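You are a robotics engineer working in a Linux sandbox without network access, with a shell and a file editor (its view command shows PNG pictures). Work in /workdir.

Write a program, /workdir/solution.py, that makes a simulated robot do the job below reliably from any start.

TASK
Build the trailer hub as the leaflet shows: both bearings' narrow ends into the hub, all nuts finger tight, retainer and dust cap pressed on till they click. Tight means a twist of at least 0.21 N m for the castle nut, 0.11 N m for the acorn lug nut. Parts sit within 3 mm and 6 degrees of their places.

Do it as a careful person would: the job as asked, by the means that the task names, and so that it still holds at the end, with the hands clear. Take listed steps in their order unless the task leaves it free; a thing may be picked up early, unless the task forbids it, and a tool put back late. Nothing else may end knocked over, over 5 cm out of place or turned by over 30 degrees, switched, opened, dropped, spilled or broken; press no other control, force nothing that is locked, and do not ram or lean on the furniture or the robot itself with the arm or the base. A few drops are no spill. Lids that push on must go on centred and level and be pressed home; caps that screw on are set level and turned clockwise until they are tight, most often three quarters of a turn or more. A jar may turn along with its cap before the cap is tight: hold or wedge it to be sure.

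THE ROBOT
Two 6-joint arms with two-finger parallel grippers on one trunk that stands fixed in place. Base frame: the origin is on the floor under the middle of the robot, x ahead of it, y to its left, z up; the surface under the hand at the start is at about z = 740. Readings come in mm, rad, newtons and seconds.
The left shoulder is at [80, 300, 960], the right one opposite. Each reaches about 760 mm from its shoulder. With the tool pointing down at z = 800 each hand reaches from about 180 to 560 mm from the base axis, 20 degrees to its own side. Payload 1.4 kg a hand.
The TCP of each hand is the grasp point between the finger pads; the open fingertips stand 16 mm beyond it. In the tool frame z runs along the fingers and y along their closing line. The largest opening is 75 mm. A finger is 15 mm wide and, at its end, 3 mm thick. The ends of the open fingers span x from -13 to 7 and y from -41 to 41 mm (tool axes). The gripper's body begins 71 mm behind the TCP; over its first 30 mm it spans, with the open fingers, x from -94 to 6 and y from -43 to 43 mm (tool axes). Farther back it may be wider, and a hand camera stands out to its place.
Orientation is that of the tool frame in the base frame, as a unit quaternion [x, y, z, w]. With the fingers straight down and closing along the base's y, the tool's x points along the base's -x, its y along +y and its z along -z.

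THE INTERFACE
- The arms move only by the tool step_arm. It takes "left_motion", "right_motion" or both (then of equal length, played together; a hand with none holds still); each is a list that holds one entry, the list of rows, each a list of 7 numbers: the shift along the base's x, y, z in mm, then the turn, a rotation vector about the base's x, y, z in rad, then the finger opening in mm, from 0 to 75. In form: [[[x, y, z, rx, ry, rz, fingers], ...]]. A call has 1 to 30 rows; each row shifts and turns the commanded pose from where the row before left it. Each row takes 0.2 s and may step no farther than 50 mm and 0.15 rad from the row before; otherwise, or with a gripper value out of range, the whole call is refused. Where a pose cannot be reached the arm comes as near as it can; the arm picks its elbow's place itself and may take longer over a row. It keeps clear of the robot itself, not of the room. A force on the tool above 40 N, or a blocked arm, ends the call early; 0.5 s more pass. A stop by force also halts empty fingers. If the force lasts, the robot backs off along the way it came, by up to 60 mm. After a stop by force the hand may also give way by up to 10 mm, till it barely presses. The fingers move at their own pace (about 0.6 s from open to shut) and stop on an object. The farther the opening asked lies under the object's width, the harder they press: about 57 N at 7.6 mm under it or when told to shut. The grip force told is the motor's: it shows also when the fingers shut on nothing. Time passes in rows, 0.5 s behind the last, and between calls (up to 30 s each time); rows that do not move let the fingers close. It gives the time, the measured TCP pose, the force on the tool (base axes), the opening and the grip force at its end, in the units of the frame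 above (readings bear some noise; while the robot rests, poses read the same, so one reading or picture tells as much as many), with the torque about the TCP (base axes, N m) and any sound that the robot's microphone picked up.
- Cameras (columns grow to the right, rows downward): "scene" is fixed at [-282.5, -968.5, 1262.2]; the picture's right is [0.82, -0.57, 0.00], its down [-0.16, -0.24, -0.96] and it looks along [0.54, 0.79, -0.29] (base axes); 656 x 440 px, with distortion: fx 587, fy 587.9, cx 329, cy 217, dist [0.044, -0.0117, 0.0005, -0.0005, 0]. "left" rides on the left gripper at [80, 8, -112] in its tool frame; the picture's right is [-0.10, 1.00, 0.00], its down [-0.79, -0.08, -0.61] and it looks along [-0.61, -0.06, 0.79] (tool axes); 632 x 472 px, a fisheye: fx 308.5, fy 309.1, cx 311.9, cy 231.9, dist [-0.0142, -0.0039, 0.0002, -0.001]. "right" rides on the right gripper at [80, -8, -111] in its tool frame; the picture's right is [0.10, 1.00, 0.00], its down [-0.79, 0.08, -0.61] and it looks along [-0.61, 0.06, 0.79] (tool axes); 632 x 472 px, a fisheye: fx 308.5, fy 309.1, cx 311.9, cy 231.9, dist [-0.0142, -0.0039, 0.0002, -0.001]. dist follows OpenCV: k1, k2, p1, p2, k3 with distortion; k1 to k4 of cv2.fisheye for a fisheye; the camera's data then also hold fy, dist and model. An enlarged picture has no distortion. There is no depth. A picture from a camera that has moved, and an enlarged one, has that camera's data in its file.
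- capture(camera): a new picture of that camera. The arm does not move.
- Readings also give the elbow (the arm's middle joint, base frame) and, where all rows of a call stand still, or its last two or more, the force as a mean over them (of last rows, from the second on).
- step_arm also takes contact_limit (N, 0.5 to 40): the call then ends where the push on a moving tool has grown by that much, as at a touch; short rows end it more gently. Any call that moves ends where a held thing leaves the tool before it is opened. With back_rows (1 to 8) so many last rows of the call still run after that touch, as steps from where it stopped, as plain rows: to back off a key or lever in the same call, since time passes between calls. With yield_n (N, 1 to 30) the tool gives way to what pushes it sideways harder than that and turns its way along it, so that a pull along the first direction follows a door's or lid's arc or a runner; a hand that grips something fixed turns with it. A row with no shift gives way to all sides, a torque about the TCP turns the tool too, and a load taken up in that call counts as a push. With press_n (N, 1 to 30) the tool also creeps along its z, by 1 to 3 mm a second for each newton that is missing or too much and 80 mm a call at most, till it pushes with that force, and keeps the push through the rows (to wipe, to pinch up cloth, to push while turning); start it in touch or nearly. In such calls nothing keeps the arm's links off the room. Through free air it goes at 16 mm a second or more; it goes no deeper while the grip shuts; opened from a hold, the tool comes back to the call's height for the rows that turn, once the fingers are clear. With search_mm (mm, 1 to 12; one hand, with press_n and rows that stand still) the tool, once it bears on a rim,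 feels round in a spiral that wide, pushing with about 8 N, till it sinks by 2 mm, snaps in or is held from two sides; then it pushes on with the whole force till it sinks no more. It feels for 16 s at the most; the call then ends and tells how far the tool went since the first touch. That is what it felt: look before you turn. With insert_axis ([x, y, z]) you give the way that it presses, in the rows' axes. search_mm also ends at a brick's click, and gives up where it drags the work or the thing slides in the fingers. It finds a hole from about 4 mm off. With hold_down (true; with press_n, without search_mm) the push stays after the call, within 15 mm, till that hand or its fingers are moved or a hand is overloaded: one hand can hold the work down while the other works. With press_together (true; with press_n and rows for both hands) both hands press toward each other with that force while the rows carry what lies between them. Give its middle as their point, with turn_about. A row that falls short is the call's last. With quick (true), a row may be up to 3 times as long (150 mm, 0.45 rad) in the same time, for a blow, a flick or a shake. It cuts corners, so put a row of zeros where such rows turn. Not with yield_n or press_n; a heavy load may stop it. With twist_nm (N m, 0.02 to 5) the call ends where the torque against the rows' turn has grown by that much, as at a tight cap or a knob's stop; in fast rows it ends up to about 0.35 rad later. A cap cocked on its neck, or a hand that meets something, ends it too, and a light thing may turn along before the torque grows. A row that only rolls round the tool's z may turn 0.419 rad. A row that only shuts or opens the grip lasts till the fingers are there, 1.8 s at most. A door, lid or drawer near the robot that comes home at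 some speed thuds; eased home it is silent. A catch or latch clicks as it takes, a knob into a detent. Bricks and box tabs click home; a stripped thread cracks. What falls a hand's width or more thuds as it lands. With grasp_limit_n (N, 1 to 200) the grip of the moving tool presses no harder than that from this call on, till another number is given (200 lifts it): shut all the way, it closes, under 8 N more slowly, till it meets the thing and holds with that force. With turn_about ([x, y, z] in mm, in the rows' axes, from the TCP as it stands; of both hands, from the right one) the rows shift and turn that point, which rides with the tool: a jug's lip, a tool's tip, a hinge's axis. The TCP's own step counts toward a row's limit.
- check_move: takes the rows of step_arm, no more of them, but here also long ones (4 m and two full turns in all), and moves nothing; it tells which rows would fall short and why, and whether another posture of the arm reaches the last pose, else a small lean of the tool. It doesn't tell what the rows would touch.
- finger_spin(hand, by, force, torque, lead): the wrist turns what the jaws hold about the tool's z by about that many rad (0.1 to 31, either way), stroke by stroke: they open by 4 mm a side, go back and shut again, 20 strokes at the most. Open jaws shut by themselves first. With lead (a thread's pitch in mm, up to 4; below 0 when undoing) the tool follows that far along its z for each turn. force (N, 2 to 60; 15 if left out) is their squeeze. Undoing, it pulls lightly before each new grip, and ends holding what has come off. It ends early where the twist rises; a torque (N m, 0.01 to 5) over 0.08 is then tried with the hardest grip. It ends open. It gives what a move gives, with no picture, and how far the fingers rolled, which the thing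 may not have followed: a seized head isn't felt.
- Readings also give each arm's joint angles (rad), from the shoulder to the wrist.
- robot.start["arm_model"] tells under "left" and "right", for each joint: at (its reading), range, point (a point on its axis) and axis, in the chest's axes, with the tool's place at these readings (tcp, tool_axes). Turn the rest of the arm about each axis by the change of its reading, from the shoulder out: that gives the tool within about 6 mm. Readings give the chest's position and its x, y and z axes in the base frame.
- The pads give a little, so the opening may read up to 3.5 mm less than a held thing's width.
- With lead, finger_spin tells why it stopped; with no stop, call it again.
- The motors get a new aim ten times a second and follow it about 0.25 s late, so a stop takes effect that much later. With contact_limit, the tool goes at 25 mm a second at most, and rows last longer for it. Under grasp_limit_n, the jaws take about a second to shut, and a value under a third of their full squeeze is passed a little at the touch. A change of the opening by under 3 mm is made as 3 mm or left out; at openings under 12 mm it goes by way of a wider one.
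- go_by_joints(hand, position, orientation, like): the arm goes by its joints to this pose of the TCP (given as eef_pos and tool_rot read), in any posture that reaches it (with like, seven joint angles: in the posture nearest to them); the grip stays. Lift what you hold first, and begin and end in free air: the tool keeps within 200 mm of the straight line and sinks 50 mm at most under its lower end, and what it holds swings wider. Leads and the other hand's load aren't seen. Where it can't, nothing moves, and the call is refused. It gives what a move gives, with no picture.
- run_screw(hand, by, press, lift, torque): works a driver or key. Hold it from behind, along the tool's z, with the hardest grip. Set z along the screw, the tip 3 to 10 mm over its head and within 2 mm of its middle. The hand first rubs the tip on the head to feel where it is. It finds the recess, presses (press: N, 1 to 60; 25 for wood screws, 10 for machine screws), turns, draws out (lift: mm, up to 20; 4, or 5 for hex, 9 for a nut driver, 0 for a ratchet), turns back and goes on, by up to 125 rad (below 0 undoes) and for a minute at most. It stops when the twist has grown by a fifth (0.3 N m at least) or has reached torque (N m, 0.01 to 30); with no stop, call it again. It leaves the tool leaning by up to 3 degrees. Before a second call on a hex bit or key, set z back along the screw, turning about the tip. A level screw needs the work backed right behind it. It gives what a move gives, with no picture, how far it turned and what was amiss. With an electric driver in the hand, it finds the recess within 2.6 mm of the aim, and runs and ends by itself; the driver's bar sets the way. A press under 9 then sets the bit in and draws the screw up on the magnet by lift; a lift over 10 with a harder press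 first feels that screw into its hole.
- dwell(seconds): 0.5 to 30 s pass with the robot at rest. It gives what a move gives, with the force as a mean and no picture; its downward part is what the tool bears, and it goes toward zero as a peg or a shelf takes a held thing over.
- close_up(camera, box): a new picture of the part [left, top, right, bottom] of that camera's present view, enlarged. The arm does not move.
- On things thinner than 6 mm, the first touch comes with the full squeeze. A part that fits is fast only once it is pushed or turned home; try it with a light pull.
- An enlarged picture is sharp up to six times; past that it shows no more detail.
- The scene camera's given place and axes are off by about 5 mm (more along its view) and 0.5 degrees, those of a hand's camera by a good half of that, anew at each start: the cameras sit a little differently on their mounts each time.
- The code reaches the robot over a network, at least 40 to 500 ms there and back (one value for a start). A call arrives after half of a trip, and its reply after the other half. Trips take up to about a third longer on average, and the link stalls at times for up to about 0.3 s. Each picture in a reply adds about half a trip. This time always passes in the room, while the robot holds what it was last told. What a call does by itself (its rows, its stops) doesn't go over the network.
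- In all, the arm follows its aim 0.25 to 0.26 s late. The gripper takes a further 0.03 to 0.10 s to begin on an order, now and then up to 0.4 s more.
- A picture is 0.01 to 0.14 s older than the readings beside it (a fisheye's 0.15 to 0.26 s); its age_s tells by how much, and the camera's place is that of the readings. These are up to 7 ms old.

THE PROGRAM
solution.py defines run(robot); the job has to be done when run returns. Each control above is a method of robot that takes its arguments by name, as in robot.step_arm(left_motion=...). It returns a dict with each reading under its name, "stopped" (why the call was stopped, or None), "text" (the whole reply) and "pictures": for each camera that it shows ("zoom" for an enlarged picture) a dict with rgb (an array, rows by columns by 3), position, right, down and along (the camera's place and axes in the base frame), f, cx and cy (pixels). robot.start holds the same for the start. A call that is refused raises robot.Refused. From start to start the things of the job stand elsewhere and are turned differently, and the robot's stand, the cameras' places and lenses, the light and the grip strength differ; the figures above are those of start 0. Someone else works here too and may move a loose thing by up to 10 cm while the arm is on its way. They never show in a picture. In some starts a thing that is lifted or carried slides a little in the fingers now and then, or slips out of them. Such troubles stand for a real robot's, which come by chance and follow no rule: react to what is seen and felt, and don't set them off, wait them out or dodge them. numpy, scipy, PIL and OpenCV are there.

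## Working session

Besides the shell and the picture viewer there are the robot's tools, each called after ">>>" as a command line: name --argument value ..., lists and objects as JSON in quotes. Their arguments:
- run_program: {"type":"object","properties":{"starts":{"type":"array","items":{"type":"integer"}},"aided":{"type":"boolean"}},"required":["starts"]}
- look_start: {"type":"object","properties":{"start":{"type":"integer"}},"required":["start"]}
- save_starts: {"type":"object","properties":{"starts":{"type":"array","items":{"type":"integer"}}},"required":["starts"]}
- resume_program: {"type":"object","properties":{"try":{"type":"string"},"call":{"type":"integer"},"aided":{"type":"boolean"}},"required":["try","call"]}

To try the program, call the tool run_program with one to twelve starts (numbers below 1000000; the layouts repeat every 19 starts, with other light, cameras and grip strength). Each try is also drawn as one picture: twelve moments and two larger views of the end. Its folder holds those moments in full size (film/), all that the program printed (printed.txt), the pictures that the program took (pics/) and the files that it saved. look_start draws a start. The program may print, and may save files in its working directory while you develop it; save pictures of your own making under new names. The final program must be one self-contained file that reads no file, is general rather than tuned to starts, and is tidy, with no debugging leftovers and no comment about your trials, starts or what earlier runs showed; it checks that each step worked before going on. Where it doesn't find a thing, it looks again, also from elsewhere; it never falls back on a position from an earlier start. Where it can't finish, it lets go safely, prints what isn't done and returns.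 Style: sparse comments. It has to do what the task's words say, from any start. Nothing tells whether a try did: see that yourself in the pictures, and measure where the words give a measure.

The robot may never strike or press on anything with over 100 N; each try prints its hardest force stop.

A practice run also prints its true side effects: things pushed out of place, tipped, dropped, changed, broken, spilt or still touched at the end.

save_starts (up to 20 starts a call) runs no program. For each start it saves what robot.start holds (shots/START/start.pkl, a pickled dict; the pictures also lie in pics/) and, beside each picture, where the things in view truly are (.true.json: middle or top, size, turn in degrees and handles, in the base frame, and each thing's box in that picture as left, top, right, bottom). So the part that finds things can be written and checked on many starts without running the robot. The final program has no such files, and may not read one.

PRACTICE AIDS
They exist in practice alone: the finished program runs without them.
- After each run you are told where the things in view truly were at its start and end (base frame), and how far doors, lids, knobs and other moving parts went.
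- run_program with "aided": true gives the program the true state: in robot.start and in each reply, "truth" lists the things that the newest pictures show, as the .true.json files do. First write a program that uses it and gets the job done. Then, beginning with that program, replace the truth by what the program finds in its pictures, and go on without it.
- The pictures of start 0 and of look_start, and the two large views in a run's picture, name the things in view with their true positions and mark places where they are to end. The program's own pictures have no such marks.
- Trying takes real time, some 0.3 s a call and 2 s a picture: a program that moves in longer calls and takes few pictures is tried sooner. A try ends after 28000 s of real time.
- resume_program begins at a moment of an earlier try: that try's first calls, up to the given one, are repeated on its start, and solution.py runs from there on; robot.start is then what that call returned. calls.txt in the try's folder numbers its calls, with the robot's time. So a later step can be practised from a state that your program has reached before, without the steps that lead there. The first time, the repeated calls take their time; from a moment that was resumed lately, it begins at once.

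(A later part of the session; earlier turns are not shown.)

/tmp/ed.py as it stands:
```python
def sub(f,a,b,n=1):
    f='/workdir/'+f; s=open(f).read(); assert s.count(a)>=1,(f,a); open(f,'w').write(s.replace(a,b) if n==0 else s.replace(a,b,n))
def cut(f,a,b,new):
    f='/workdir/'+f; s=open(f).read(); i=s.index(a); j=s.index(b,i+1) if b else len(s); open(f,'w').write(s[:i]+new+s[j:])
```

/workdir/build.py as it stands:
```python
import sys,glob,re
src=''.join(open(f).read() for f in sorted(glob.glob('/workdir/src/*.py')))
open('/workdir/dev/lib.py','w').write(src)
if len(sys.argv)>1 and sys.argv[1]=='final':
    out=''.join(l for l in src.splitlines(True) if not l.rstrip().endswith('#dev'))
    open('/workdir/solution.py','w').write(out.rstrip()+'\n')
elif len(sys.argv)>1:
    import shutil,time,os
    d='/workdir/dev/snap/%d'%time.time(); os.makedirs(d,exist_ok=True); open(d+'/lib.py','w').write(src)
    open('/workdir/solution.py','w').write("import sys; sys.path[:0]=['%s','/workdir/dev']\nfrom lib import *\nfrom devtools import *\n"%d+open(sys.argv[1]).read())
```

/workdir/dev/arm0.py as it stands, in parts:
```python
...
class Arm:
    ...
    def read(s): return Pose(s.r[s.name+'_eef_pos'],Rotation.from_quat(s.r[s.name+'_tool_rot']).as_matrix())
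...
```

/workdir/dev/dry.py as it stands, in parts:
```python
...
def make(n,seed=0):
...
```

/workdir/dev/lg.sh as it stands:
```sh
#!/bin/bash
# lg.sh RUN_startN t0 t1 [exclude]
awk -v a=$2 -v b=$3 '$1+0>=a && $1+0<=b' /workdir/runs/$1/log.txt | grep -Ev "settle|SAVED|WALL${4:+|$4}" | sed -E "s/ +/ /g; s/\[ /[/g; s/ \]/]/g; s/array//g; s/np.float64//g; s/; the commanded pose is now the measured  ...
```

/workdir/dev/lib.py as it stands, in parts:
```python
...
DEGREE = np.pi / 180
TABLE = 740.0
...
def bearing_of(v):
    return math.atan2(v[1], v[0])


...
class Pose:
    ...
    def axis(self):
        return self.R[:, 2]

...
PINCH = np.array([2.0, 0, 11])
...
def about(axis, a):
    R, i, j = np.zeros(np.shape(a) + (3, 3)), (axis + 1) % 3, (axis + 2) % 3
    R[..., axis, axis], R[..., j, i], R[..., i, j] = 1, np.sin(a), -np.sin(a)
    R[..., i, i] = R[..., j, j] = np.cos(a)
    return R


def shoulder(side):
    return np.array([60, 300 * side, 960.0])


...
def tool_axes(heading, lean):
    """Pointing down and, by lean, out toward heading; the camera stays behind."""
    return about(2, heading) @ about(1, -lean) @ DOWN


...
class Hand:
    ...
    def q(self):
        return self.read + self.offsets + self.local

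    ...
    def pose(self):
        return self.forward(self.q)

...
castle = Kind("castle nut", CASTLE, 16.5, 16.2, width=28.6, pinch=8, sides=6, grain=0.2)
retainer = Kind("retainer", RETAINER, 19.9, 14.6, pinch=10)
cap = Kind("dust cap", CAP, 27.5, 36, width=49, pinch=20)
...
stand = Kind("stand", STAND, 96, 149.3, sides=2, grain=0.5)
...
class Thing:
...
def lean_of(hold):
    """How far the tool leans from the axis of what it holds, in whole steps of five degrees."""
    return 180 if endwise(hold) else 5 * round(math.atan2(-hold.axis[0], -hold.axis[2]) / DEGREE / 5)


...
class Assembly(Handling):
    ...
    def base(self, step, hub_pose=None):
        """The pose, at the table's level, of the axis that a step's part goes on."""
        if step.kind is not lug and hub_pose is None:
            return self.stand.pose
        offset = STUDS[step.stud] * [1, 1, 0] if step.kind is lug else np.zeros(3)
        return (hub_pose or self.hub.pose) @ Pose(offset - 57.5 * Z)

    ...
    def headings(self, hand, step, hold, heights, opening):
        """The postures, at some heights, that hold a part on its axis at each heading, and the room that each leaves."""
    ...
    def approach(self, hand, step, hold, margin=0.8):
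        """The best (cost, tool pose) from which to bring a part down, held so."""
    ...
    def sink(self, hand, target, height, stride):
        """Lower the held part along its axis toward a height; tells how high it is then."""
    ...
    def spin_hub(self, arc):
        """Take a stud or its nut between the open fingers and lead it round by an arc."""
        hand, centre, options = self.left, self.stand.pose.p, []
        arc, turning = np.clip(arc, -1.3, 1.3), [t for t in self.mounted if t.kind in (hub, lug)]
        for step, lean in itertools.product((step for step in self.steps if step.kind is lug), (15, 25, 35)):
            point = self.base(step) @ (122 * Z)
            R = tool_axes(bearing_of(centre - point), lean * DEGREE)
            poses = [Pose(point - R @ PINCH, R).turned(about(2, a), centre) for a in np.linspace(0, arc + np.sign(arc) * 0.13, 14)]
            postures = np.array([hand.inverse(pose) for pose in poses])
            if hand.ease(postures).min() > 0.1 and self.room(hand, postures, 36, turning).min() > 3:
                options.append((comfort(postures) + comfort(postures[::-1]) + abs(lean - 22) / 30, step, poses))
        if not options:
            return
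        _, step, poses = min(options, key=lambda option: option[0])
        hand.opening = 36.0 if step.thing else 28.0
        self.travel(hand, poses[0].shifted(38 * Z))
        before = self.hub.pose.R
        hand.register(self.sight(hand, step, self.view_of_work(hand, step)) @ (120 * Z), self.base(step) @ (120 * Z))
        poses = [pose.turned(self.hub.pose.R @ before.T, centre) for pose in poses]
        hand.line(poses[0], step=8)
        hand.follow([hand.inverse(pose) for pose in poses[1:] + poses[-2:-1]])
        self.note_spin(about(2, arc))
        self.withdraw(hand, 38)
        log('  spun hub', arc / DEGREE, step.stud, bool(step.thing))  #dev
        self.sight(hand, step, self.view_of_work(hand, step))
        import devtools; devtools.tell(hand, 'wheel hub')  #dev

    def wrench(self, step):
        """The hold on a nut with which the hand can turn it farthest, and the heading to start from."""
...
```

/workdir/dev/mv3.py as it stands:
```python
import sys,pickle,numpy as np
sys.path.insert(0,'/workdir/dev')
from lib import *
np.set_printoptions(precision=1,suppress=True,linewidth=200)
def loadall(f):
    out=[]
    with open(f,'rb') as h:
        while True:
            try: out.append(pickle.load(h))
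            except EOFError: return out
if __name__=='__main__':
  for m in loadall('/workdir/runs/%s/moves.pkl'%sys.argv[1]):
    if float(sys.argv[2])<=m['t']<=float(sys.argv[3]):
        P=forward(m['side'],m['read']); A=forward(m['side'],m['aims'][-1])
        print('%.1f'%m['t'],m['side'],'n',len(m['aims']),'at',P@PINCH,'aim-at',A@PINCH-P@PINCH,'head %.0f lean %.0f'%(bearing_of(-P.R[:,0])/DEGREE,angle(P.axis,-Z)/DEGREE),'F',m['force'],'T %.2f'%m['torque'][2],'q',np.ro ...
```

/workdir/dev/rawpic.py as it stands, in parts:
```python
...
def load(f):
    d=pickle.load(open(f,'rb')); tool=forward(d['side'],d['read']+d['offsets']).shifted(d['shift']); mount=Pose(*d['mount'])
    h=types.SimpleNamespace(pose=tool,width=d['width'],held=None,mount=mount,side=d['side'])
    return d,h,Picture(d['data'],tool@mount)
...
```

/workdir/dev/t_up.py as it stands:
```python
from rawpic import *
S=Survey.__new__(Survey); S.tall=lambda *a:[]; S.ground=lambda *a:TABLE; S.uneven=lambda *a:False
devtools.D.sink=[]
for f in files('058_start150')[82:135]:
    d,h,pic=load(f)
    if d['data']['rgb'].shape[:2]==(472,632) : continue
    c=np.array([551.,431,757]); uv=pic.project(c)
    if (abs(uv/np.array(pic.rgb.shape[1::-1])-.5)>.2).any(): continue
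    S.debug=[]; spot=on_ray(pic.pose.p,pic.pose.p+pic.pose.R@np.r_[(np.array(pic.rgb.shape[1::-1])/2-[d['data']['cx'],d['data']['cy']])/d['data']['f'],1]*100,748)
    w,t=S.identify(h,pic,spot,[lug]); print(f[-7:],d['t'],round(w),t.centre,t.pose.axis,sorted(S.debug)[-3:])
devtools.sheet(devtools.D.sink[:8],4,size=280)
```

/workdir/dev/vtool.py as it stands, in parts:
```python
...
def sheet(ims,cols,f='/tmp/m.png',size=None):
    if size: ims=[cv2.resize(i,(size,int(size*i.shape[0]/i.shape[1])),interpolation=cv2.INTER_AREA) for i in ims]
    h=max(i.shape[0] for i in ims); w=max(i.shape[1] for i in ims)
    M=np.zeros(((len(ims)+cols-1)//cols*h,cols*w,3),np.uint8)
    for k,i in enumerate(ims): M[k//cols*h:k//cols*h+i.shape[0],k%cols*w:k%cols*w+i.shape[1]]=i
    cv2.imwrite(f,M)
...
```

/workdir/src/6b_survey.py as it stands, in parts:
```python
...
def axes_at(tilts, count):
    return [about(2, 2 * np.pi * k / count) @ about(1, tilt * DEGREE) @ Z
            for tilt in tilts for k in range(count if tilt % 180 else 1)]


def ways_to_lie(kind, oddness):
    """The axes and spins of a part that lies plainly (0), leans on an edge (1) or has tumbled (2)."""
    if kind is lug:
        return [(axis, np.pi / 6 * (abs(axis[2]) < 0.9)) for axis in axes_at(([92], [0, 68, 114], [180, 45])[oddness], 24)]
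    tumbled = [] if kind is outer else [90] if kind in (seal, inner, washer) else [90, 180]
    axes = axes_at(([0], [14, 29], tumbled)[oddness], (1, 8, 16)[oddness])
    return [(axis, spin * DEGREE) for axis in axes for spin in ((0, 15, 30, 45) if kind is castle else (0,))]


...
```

View /tmp/m.png

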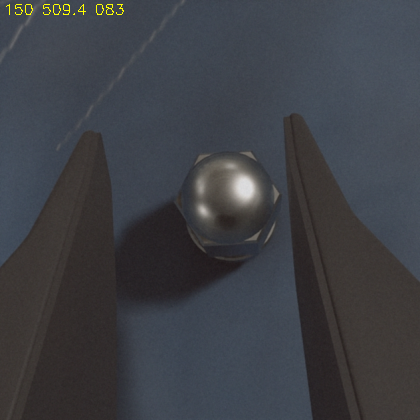

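```bash
cd /workdir; exec 2>&1; python3 - <<'E'
exec(open('/tmp/ed.py').read())
sub('src/6b_survey.py','''        return [(axis, np.pi / 6 * (abs(axis[2]) < 0.9)) for axis in axes_at(([92], [0, 68, 114], [180, 45])[oddness], 24)]
''','''        return [(axis, spin * DEGREE) for axis in axes_at(([92], [0, 68, 114], [180, 45, 130])[oddness], 24)
                for spin in (range(0, 60, 10) if abs(axis[2]) > 0.9 else (30,))]
''')
E
python3 build.py; cd dev; sed -i 's/round(w),t.centre,t.pose.axis/round(w),t and t.centre,t and t.pose.axis/' t_up.py; cat >> t_up.py <<'E'
E
python3 - <<'E'
s=open('t_up.py').read().replace("devtools.sheet(devtools.D.sink[:8]","import cv2,glob; ims=[cv2.imread(f) for f in sorted(glob.glob('/workdir/runs/058_start150/tr/11[1-5]_lug*'))]\ndevtools.sheet((ims+devtools.D.sink)[:8]")
open('t_up.py','w').write(s)
E
python3 t_up.py
```

```text
083.pkl 509.4 18 [553.17 438.23 761.83] [-0.43 -0.59  0.68] [(14, 'lug nut', 1), (17, 'lug nut', 1), (18, 'lug nut', 2)]
085.pkl 521.0 46 [554.35 432.09 758.77] [0.02 0.01 1.  ] [(35, 'lug nut', 1), (44, 'lug nut', 1), (46, 'lug nut', 1)]
087.pkl 527.4 58 [554.99 428.58 756.72] [ 0.02 -0.02  1.  ] [(47, 'lug nut', 1), (57, 'lug nut', 1), (58, 'lug nut', 1)]
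089.pkl 535.8 55 [552.84 432.12 760.32] [0.02 0.01 1.  ] [(53, 'lug nut', 1), (53, 'lug nut', 1), (55, 'lug nut', 1)]
099.pkl 587.8 59 [551.26 434.69 759.28] [0.03 0.   1.  ] [(59, 'lug nut', 1), (59, 'lug nut', 1), (59, 'lug nut', 1)]
106.pkl 620.0 0 None None [(-18, 'lug nut', 0), (-14, 'lug nut', 2), (-11, 'lug nut', 2)]
116.pkl 678.3 49 [555.67 429.6  758.73] [ 0.03 -0.01  1.  ] [(40, 'lug nut', 1), (48, 'lug nut', 1), (49, 'lug nut', 1)]
123.pkl 708.9 67 [555.45 435.65 753.74] [0.02 0.02 1.  ] [(65, 'lug nut', 1), (65, 'lug nut', 1), (67, 'lug nut', 1)]
```

View /tmp/m.png

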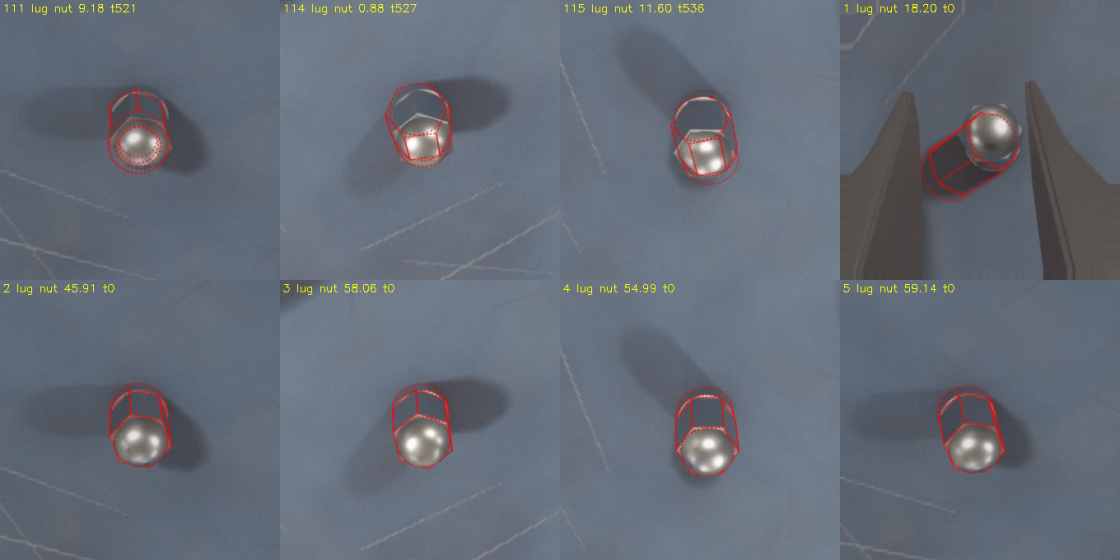

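```bash
cd /workdir; for a in "135 857" "137 580" "137 1874" "141 1662" "142 671" "142 2554" "142 3119" "144 2183" "148 418" "150 1389"; do set -- $a; echo "== $1: $(dev/lg.sh 058_start$1 $(($2-12)) $(($2+150)) | grep -E "found|inspect|left the|put lug|see " | grep -v TROUBLE | head -5 | cut -c1-90 | tr '\n' '|')"; done; grep -h "see lug" runs/058_*/log.txt | sed -E 's/.*, (np.float64\()?([0-9.]+)\)+ ([0-9.]+)$/\2 \3/' | awk '$1<20{u[int($2*10)]++} $1>=20{l[int($2*10)]++} END{for(i=2;i<9;i++)print i,u[i]+0,l[i]+0}' | tr '\n' ';'; python3 dev/mv3.py 058_start142 1816 1826; sed -n '1,40p' src/5_room.py
```

```text
== 135:  845.7 see lug nut (([4.01, -5.17, 3.55]), 92.8) 0.75| 847.4 see lug nut (([0.48, -0.44, 1.]), 92.9) 0.76| 857.2 ! ['stopped in row 6 (left hand): the held thing left the tool']| 868.5 found lug nut [354.69 56.05 760.62] tilt 92.59 102.26| 878.6 see lug nut (([1.6 , -6.19, 3.36]), 92.7) 0.74|
== 137:  569.0 see castle nut (([0.11, -1.94, 1.52]), 0.4) 0.75| 570.6 see castle nut (([-0.08, -0.44, 0.6]), 0.3) 0.75| 580.6 ! ['stopped in row 6 (left hand): the held thing left the tool']| 590.0 found castle nut [424.45 107.08 758.1] tilt 0.00 125.87| 596.9 see castle nut (([1.67, -4.22, -0.45]), 2.1) 0.72|
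== 137: 1862.7 see lug nut (([2.55, 2.95, 4.57]), 92.5) 0.75|1864.5 see lug nut (([-0.22, 0.04, -0.21]), 92.4) 0.73|1874.7 ! ['stopped in row 6 (right hand): the held thing left the tool']|1893.3 found lug nut [382.01 254.38 750.9] tilt 93.54 78.64|1901.5 see lug nut (([1.06, 0.41, 1.5]), 94.8) 0.68|
== 141: 1662.0 ! ['heard: thud', 'stopped in row 11 (right hand): the held thing left the tool']|1680.5 found lug nut [475.07 5.41 760.57] tilt 92.42 103.16|1687.7 see lug nut (([-5.51, 8.13, 3.34]), 93.6) 0.74|1689.4 see lug nut (([-0.37, -0.32, -1.41]), 93.5) 0.75|1737.1 inspect lug nut height 117.29 seat 109.60 [1.41 -0.83 115.4] tilt 0.64 0.47|
== 142:  671.8 ! ['stopped in row 17 (left hand): the held thing left the tool']| 677.4 inspect castle nut height 141.71 seat 135 [1.04 -0.9 140.58] tilt 0.08 0.75| 677.4 inspect castle nut height 141.70 seat 135 [1.01 -0.92 140.59] tilt 0.06 0.76| 683.7 see castle nut (([0.72, -0.28, 0.47]), 0.3) 0.66| 686.9 see castle nut (([0.08, 0.34, 0.53]), 0.3) 0.58|
== 142: 2543.5 see lug nut (([-1.58, -6.56, 3.52]), 0.9) 0.60|2545.6 see lug nut (([0.2 , 0.01, -0.29]), 1.1) 0.72|2554.2 ! ['stopped in row 6 (left hand): the held thing left the tool']|2568.0 found lug nut [383.21 81.38 757.35] tilt 0.00 44.17|2579.7 see lug nut (([-3.96, 2.01, 4.21]), 0.6) 0.59|
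== 142: 3109.4 see lug nut (([0.63, 0.93, 2.69]), 1.0) 0.72|3111.8 see lug nut (([-2.35, 0.96, 0.91]), 1.6) 0.69|3119.5 ! ['stopped in row 6 (left hand): the held thing left the tool']|3128.5 found lug nut [424.17 117.17 750.83] tilt 93.30 92.37|3140.2 see lug nut (([2.28, 1.36, 0.59]), 0.3) 0.70|
== 144: 2183.1 ! ['heard: thud', 'stopped in row 9 (left hand): the held thing left the tool']|2201.8 found lug nut [416.45 11.86 760.08] tilt 90.76 93.49|2213.4 see lug nut (([1.71, 3.59, -0.]), 90.6) 0.74|2216.0 see lug nut (([-1.28, 1.72, 0.14]), 90.9) 0.68|2246.3 see lug nut (([0.87, -0.86, -0.22]), 1.4) 0.68|
== 148:  406.7 see hub (([0.91, 2.41, 0.71]), 0.5) 0.83| 408.9 see hub (([-0.19, -0.97, -0.14]), 0.3) 0.80| 418.5 ! ['stopped in row 7 (left hand): the held thing left the tool']| 439.4 see hub (([2.08, 0.33, 1.17]), 0.4) 0.88| 441.5 see hub (([-0.24, 1.61, -0.52]), 0.3) 0.87|
== 150: 1389.2 ! ['stopped in row 18 (left hand): the held thing left the tool']|1396.0 inspect castle nut height 141.03 seat 135 [0.13 -0.63 140.6] tilt 0.26 0.68|1396.0 inspect castle nut height 140.95 seat 135 [0.16 -0.64 140.47] tilt 0.21 0.68|1404.5 see castle nut (([-0.86, 3.79, -0.17]), 0.6) 0.79|1410.1 see castle nut (([1.69, -2.21, 0.74]), 0.6) 0.73|
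2 0 0;3 2 0;4 3 0;5 6 5;6 172 49;7 527 138;8 66 43;1816.5 1 n 3 at [357.6  55.5 757.7] aim-at [ 1.8 -1.3  1.7] head -61 lean 35 F [-1.   0.6 -0.6] T 0.04 q 
1818.4 1 n 6 at [357.   56.7 797.2] aim-at [ 5.5 -4.8 11.9] head -61 lean 34 F [ 0.   0.1 -2.7] T 0.01 q 
1824.0 1 n 3 at [382.2  51.4 918.1] aim-at [ 0.9 -0.8  1.3] head -63 lean 36 F [0.2 0.2 0. ] T 0.01 q 
1825.7 1 n 5 at [382.2  51.5 947.9] aim-at [ 1.3 -0.9 13.8] head -63 lean 36 F [ 0.7 -0.1 -2.1] T 0.01 q 
# ---------------------------------------------------------------- things and free room

class Kind:
    def __init__(self, name, shape, radius, height, width=None, pinch=6.0, sides=0, grain=0.25, gain=1.0, weight=0.0):
        self.name, self.shape, self.radius, self.height = name, shape, radius, height
        self.width, self.pinch, self.sides, self.grain, self.gain = width or 2 * radius, pinch, sides, grain, gain
        self.middle, self.span, self.weight = height / 2, math.hypot(radius, height / 2), weight

    def spins(self, pose):
        """The poses that look different when the thing is turned about its axis."""
        return [pose @ Pose(R=about(2, a)) for a in (np.arange(6) * np.pi / 3 / self.sides if self.sides else [0.0])]

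    def nearest(self, pose, like):
        """Of the poses that look the same, the one most like another."""
        if not self.sides:
            return Pose(pose.p, swing(like.axis, pose.axis) @ like.R)
        return max((pose @ Pose(R=about(2, 2 * np.pi * k / self.sides)) for k in range(self.sides)),
                   key=lambda same: same.R[:, 0] @ like.R[:, 0])

    def posed(self, centre, axis, spin=0.0):
        """The pose with this middle and axis; unspun, its y is level."""
        R = about(2, bearing_of(axis)) @ about(1, angle(axis, Z)) @ about(2, spin)
        return Pose(centre - self.middle * R[:, 2], R)

    def rise(self, axis):
        """How high the middle lies over the lowest point."""
        return self.middle * abs(axis[2]) + min(self.radius, self.width / 2 + 0.3) * math.hypot(*axis[:2])


def upended(shape, height):
    return [Lathe(np.vstack([piece.a, piece.b[-1:]])[::-1] * [1, -1] + [0, height], faint=(5, 6, 7))
            for piece in shape]


seal = Kind("grease seal", SEAL, 25, 9.6)
inner = Kind("inner bearing", BEARING, 21.4, 14.6)
outer = Kind("outer bearing", upended(BEARING, 14.6), 21.4, 14.6, pinch=14.5)
hub = Kind("hub", HUB, 72, 75, width=57.8, pinch=63, sides=5, grain=0.45, weight=7)
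washer = Kind("washer", WASHER, 18.5, 2.9, pinch=3)
castle = Kind("castle nut", CASTLE, 16.5, 16.2, width=28.6, pinch=8, sides=6, grain=0.2)
```

```bash
cd /workdir/dev; cat > t_wr.py <<'E'
import dry,devtools
from dry import *
devtools.D.on=False
for xy in ((550,150),(500,150),(500,200),(450,100),(500,300)):
    B=make(9); B.things=[]; B.stand=Thing(stand,Pose([*xy,TABLE])); B.board=None; st=B.steps[8]; out=[]
    near=bearing_of(shoulder(1)-B.stand.pose.p)
    for a in range(-150,181,30):
        B.hub=Thing(hub,Pose(B.stand.pose@(57.5*Z),about(2,near+(a-72*st.stud)*DEGREE)))
        B.mounted=[B.hub,Thing(cap,B.stand.pose@Pose(128.5*Z))]
        B.mounted+=[Thing(lug,Pose(B.base(s)@(109.6*Z))) for s in B.steps[9:]]
        d=np.linalg.norm((B.base(st).p-shoulder(1))[:2])
        try:
            w=B.wrench(st); q,_=B.headings(B.left,st,w.hold,(st.seat,),w.gape); i=int(round(w.first/DEGREE/10)); n=int(round(w.span/DEGREE/10))
            e=min(q[(i-k)%36,0,2] for k in range(n+1)); s='%d/%d e%.2f'%(lean_of(w.hold),w.span/DEGREE+.1,e)
        except Trouble: s='none'
        leans=[l for l in range(-45,50,15) if B.approach(B.left,st,Pose(20*Z-tool_axes(0,l*DEGREE)@PINCH,tool_axes(0,l*DEGREE)).inv)]
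        out.append('%d:d%d %s L%d'%(a,d,s,len(leans)))
    print(xy,' | '.join(out))
E
python3 t_wr.py; cd ..; grep -h "  hub \[" runs/058_*/log.txt | awk '{s=int($NF*25); c[s]++} END{for(i=9;i<22;i++) printf "%.2f:%d ",i/25,c[i]}'
```

```text
(550, 150) -150:d562 35/40 e0.86 L3 | -120:d543 25/70 e0.74 L5 | -90:d515 30/70 e0.79 L5 | -60:d486 30/110 e0.95 L6 | -30:d463 30/150 e1.05 L7 | 0:d455 35/180 e1.00 L7 | 30:d463 35/150 e0.96 L7 | 60:d486 35/110 e0.89 L7 | 90:d515 40/70 e0.82 L5 | 120:d543 25/70 e0.74 L4 | 150:d562 30/40 e0.69 L3 | 180:d569 30/40 e0.81 L0
(500, 150) -150:d515 20/90 e0.82 L5 | -120:d495 15/120 e0.80 L6 | -90:d468 10/130 e0.99 L7 | -60:d439 10/100 e1.24 L7 | -30:d416 35/160 e1.28 L7 | 0:d407 35/190 e1.29 L7 | 30:d416 25/170 e1.29 L7 | 60:d439 10/100 e1.24 L7 | 90:d468 10/130 e0.99 L7 | 120:d495 15/120 e0.78 L6 | 150:d515 20/70 e0.80 L5 | 180:d522 20/70 e0.78 L4
(500, 200) -150:d501 15/80 e0.78 L6 | -120:d482 10/150 e0.83 L7 | -90:d454 10/140 e1.11 L7 | -60:d425 10/100 e1.33 L7 | -30:d402 25/170 e1.39 L7 | 0:d394 35/190 e1.41 L7 | 30:d402 30/150 e1.49 L7 | 60:d425 30/130 e1.20 L7 | 90:d454 10/130 e1.11 L7 | 120:d482 10/150 e0.83 L7 | 150:d501 20/80 e0.84 L6 | 180:d508 20/80 e0.92 L4
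(450, 100) -150:d488 15/170 e0.78 L6 | -120:d469 10/160 e0.98 L7 | -90:d442 10/130 e1.22 L7 | -60:d412 30/130 e1.29 L7 | -30:d389 30/150 e1.56 L7 | 0:d381 35/190 e1.49 L7 | 30:d389 25/170 e1.47 L7 | 60:d412 10/110 e1.42 L7 | 90:d442 10/140 e1.22 L7 | 120:d469 10/160 e0.98 L7 | 150:d488 15/160 e0.81 L7 | 180:d495 15/110 e0.83 L5
(500, 300) -150:d490 15/150 e0.81 L6 | -120:d471 10/160 e0.96 L7 | -90:d443 10/130 e1.20 L7 | -60:d414 10/100 e1.41 L7 | -30:d391 25/170 e1.44 L7 | 0:d382 35/180 e1.55 L7 | 30:d391 25/170 e1.44 L7 | 60:d414 20/190 e1.34 L7 | 90:d443 10/130 e1.20 L7 | 120:d471 10/160 e0.96 L7 | 150:d490 15/150 e0.81 L6 | 180:d497 15/100 e0.83 L5
0.36:0 0.40:0 0.44:4 0.48:7 0.52:14 0.56:40 0.60:45 0.64:94 0.68:181 0.72:170 0.76:193 0.80:90 0.84:67 
```

```bash
cd /workdir; python3 - <<'E'
import glob,cv2,sys,pickle
sys.path.insert(0,'dev'); import devtools
fs=[f for f in sorted(glob.glob('runs/058_start142/tr/*lugnut*'),key=lambda f:int(f.split('/')[-1].split('_')[0]))]
import os
t0=[f for f in fs]
raws=sorted(glob.glob('runs/058_start142/raw/*.pkl'))
ims=[]
for f in raws:
    d=pickle.load(open(f,'rb'))
    if any(abs(d['t']-t)<.06 for t in (1818.4,1831.7,2061.2,2068.2,2327.2)):
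        im=d['data']['rgb'][:,:,::-1].copy(); k=420/max(im.shape[:2]); im=cv2.resize(im,None,fx=k,fy=k,interpolation=cv2.INTER_AREA); cv2.putText(im,'%.1f'%d['t'],(3,14),0,.5,(0,255,255),1); ims.append(im)
        print(d['t'],[(t['name'][-7:],t['centre'],t['yaw']) for t in d['truth'] if 'lug' in t['name'] or 'castle' in t['name']])
devtools.sheet(ims[:6],3)
for s in (133,142):
  last=None
  for f in sorted(glob.glob('runs/058_start%d/raw/*.pkl'%s)):
    d=pickle.load(open(f,'rb')); T={t['name'][-6:]:t['yaw'] for t in d['truth'] if t['centre'][2]>830 and any(k in t['name'] for k in ('castle','washer','retainer','wheel hub','dust'))}
    if 'st cap' in T and len(T)>2 and T!=last: print(s,d['t'],T); last=T
E
```

```text
1818.4 [('tle nut', [550.0, 150.0, 882.0], 26.0), ('lug nut', [576.0, -55.0, 760.0], -17.0), ('lug nut', [551.0, 207.0, 866.0], 7.0), ('lug nut', [357.0, 59.0, 796.0], 61.0), ('lug nut', [515.0, 105.0, 866.0], 145.0), ('lug nut', [390.0, -209.0, 750.0], 67.0)]
1831.7 [('tle nut', [550.0, 150.0, 882.0], 26.0), ('lug nut', [576.0, -55.0, 760.0], -17.0), ('lug nut', [551.0, 207.0, 866.0], 7.0), ('lug nut', [413.0, -106.0, 10.0], 75.0), ('lug nut', [515.0, 105.0, 866.0], 145.0), ('lug nut', [390.0, -209.0, 750.0], 67.0)]
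2061.2 [('tle nut', [550.0, 150.0, 882.0], 26.0), ('lug nut', [576.0, -55.0, 760.0], -17.0), ('lug nut', [551.0, 207.0, 866.0], 7.0), ('lug nut', [413.0, -106.0, 10.0], 75.0), ('lug nut', [515.0, 105.0, 866.0], 145.0), ('lug nut', [390.0, -209.0, 750.0], 67.0)]
2068.2 [('tle nut', [550.0, 150.0, 882.0], 26.0), ('lug nut', [576.0, -55.0, 760.0], -17.0), ('lug nut', [551.0, 207.0, 866.0], 7.0), ('lug nut', [413.0, -106.0, 10.0], 75.0), ('lug nut', [515.0, 105.0, 866.0], 145.0), ('lug nut', [390.0, -209.0, 750.0], 67.0)]
2327.2 [('tle nut', [550.0, 150.0, 882.0], 26.0), ('lug nut', [576.0, -55.0, 760.0], -17.0), ('lug nut', [551.0, 207.0, 866.0], 7.0), ('lug nut', [413.0, -106.0, 10.0], 75.0), ('lug nut', [515.0, 105.0, 866.0], 145.0), ('lug nut', [390.0, -209.0, 750.0], 67.0)]
2327.2 [('tle nut', [550.0, 150.0, 882.0], 26.0), ('lug nut', [576.0, -55.0, 760.0], -17.0), ('lug nut', [551.0, 207.0, 866.0], 7.0), ('lug nut', [413.0, -106.0, 10.0], 75.0), ('lug nut', [515.0, 105.0, 866.0], 145.0), ('lug nut', [390.0, -209.0, 750.0], 67.0)]
133 913.0 {'el hub': -16.0, 'washer': 10.0, 'le nut': -18.0, 'tainer': 115.0, 'st cap': -89.0}
133 917.0 {'el hub': -16.0, 'washer': 10.0, 'le nut': -18.0, 'tainer': 115.0, 'st cap': -90.0}
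133 920.0 {'el hub': -16.0, 'washer': 10.0, 'le nut': -18.0, 'tainer': 115.0, 'st cap': -91.0}
133 946.5 {'el hub': -16.0, 'washer': 10.0, 'le nut': -18.0, 'tainer': 115.0, 'st cap': -85.0}
133 950.3 {'el hub': -16.0, 'washer': 10.0, 'le nut': -18.0, 'tainer': 115.0, 'st cap': -83.0}
133 1176.0 {'el hub': -16.0, 'washer': 11.0, 'le nut': -18.0, 'tainer': 115.0, 'st cap': -83.0}
133 1218.3 {'el hub': -16.0, 'washer': 11.0, 'le nut': -17.0, 'tainer': 115.0, 'st cap': -83.0}
133 1250.0 {'el hub': -17.0, 'washer': 9.0, 'le nut': -19.0, 'tainer': 115.0, 'st cap': -84.0}
133 1261.7 {'el hub': -19.0, 'washer': 8.0, 'le nut': -20.0, 'tainer': 115.0, 'st cap': -86.0}
133 1414.6 {'el hub': -9.0, 'washer': 17.0, 'le nut': -11.0, 'tainer': 115.0, 'st cap': -76.0}
133 1617.9 {'el hub': -11.0, 'washer': 15.0, 'le nut': -13.0, 'tainer': 115.0, 'st cap': -78.0}
133 1626.9 {'el hub': -14.0, 'washer': 13.0, 'le nut': -15.0, 'tainer': 115.0, 'st cap': -81.0}
133 1640.7 {'el hub': -13.0, 'washer': 14.0, 'le nut': -14.0, 'tainer': 115.0, 'st cap': -80.0}
133 1652.9 {'el hub': -8.0, 'washer': 18.0, 'le nut': -11.0, 'tainer': 115.0, 'st cap': -75.0}
133 1665.0 {'el hub': -6.0, 'washer': 20.0, 'le nut': -9.0, 'tainer': 115.0, 'st cap': -73.0}
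133 1800.6 {'el hub': -5.0, 'washer': 21.0, 'le nut': -9.0, 'tainer': 115.0, 'st cap': -72.0}
133 1888.0 {'el hub': -5.0, 'washer': 21.0, 'le nut': -8.0, 'tainer': 115.0, 'st cap': -72.0}
133 1923.2 {'el hub': -6.0, 'washer': 21.0, 'le nut': -9.0, 'tainer': 115.0, 'st cap': -73.0}
133 2022.7 {'el hub': -6.0, 'washer': 20.0, 'le nut': -9.0, 'tainer': 115.0, 'st cap': -73.0}
133 2107.9 {'el hub': -7.0, 'washer': 20.0, 'le nut': -9.0, 'tainer': 115.0, 'st cap': -74.0}
133 2149.1 {'el hub': -6.0, 'washer': 20.0, 'le nut': -9.0, 'tainer': 115.0, 'st cap': -74.0}
133 2166.7 {'el hub': -7.0, 'washer': 20.0, 'le nut': -8.0, 'tainer': 115.0, 'st cap': -74.0}
133 2242.8 {'el hub': -7.0, 'washer': 20.0, 'le nut': -9.0, 'tainer': 115.0, 'st cap': -74.0}
133 2250.7 {'el hub': -15.0, 'washer': 12.0, 'le nut': -15.0, 'tainer': 115.0, 'st cap': -82.0}
133 2259.4 {'el hub': -19.0, 'washer': 8.0, 'le nut': -18.0, 'tainer': 115.0, 'st cap': -86.0}
133 2376.2 {'el hub': -14.0, 'washer': 13.0, 'le nut': -14.0, 'tainer': 115.0, 'st cap': -81.0}
133 2462.9 {'el hub': -14.0, 'washer': 13.0, 'le nut': -14.0, 'tainer': 115.0, 'st cap': -82.0}
133 2506.8 {'el hub': -15.0, 'washer': 13.0, 'le nut': -14.0, 'tainer': 115.0, 'st cap': -82.0}
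133 2542.7 {'el hub': -17.0, 'washer': 11.0, 'le nut': -16.0, 'tainer': 115.0, 'st cap': -84.0}
142 979.6 {'el hub': -147.0, 'washer': -27.0, 'le nut': 23.0, 'tainer': 111.0, 'st cap': -22.0}
142 1024.8 {'el hub': -147.0, 'washer': -26.0, 'le nut': 23.0, 'tainer': 111.0, 'st cap': -22.0}
142 1247.2 {'el hub': -148.0, 'washer': -26.0, 'le nut': 23.0, 'tainer': 111.0, 'st cap': -22.0}
142 1296.9 {'el hub': -148.0, 'washer': -26.0, 'le nut': 23.0, 'tainer': 111.0, 'st cap': -23.0}
142 1412.9 {'el hub': -148.0, 'washer': -27.0, 'le nut': 23.0, 'tainer': 111.0, 'st cap': -23.0}
142 1476.2 {'el hub': -149.0, 'washer': -27.0, 'le nut': 23.0, 'tainer': 111.0, 'st cap': -23.0}
142 1520.5 {'el hub': -149.0, 'washer': -27.0, 'le nut': 23.0, 'tainer': 111.0, 'st cap': -24.0}
142 1706.2 {'el hub': -151.0, 'washer': -29.0, 'le nut': 21.0, 'tainer': 111.0, 'st cap': -26.0}
142 1718.3 {'el hub': -149.0, 'washer': -27.0, 'le nut': 23.0, 'tainer': 111.0, 'st cap': -24.0}
142 1732.6 {'el hub': -148.0, 'washer': -26.0, 'le nut': 24.0, 'tainer': 111.0, 'st cap': -22.0}
142 1746.8 {'el hub': -146.0, 'washer': -24.0, 'le nut': 26.0, 'tainer': 111.0, 'st cap': -21.0}
142 1850.2 {'el hub': -146.0, 'washer': -24.0, 'le nut': 26.0, 'st cap': -21.0}
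142 2351.5 {'el hub': -145.0, 'washer': -23.0, 'le nut': 26.0, 'st cap': -20.0}
142 2363.8 {'el hub': -144.0, 'washer': -22.0, 'le nut': 27.0, 'st cap': -19.0}
142 2377.8 {'el hub': -140.0, 'washer': -18.0, 'le nut': 31.0, 'st cap': -15.0}
```

View /tmp/m.png

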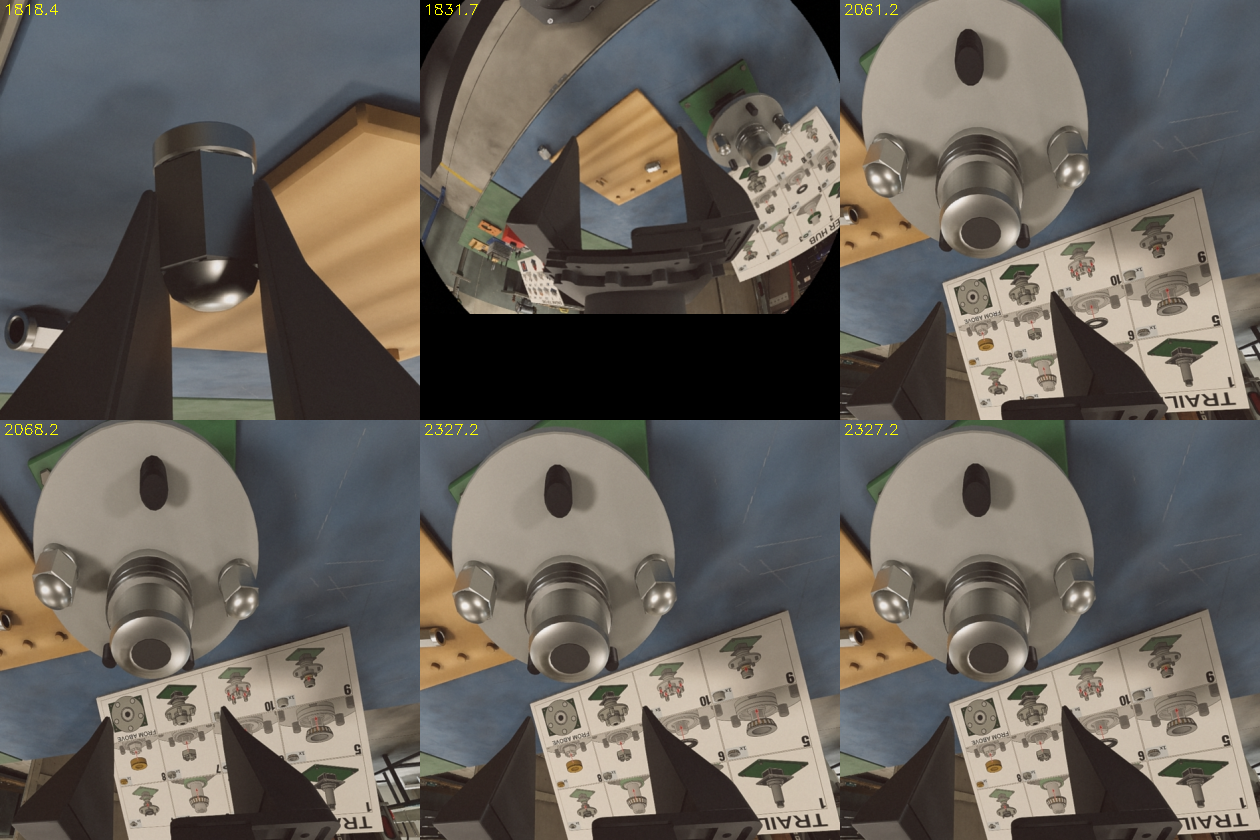

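```bash
cd /workdir; ls; wc -l src/*; ls /tmp/ed.py; du -sh runs
```

```text
bak
build.py
dev
m.sh
pics
raw.sh
runs
shots
solution.py
src
st.sh
start0
    79 src/1_geometry.py
   184 src/2_shapes.py
   156 src/3_pictures.py
   301 src/4_arm.py
   121 src/5_room.py
    97 src/6_job.py
   438 src/6b_survey.py
   452 src/7_skills.py
   458 src/8_fit.py
   339 src/9_run.py
  2625 total
/tmp/ed.py
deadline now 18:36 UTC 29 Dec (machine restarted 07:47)
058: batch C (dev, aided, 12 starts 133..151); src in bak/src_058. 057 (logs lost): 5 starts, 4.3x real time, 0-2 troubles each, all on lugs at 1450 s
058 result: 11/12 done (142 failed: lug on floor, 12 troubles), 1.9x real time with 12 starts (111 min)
6.9G	runs
```

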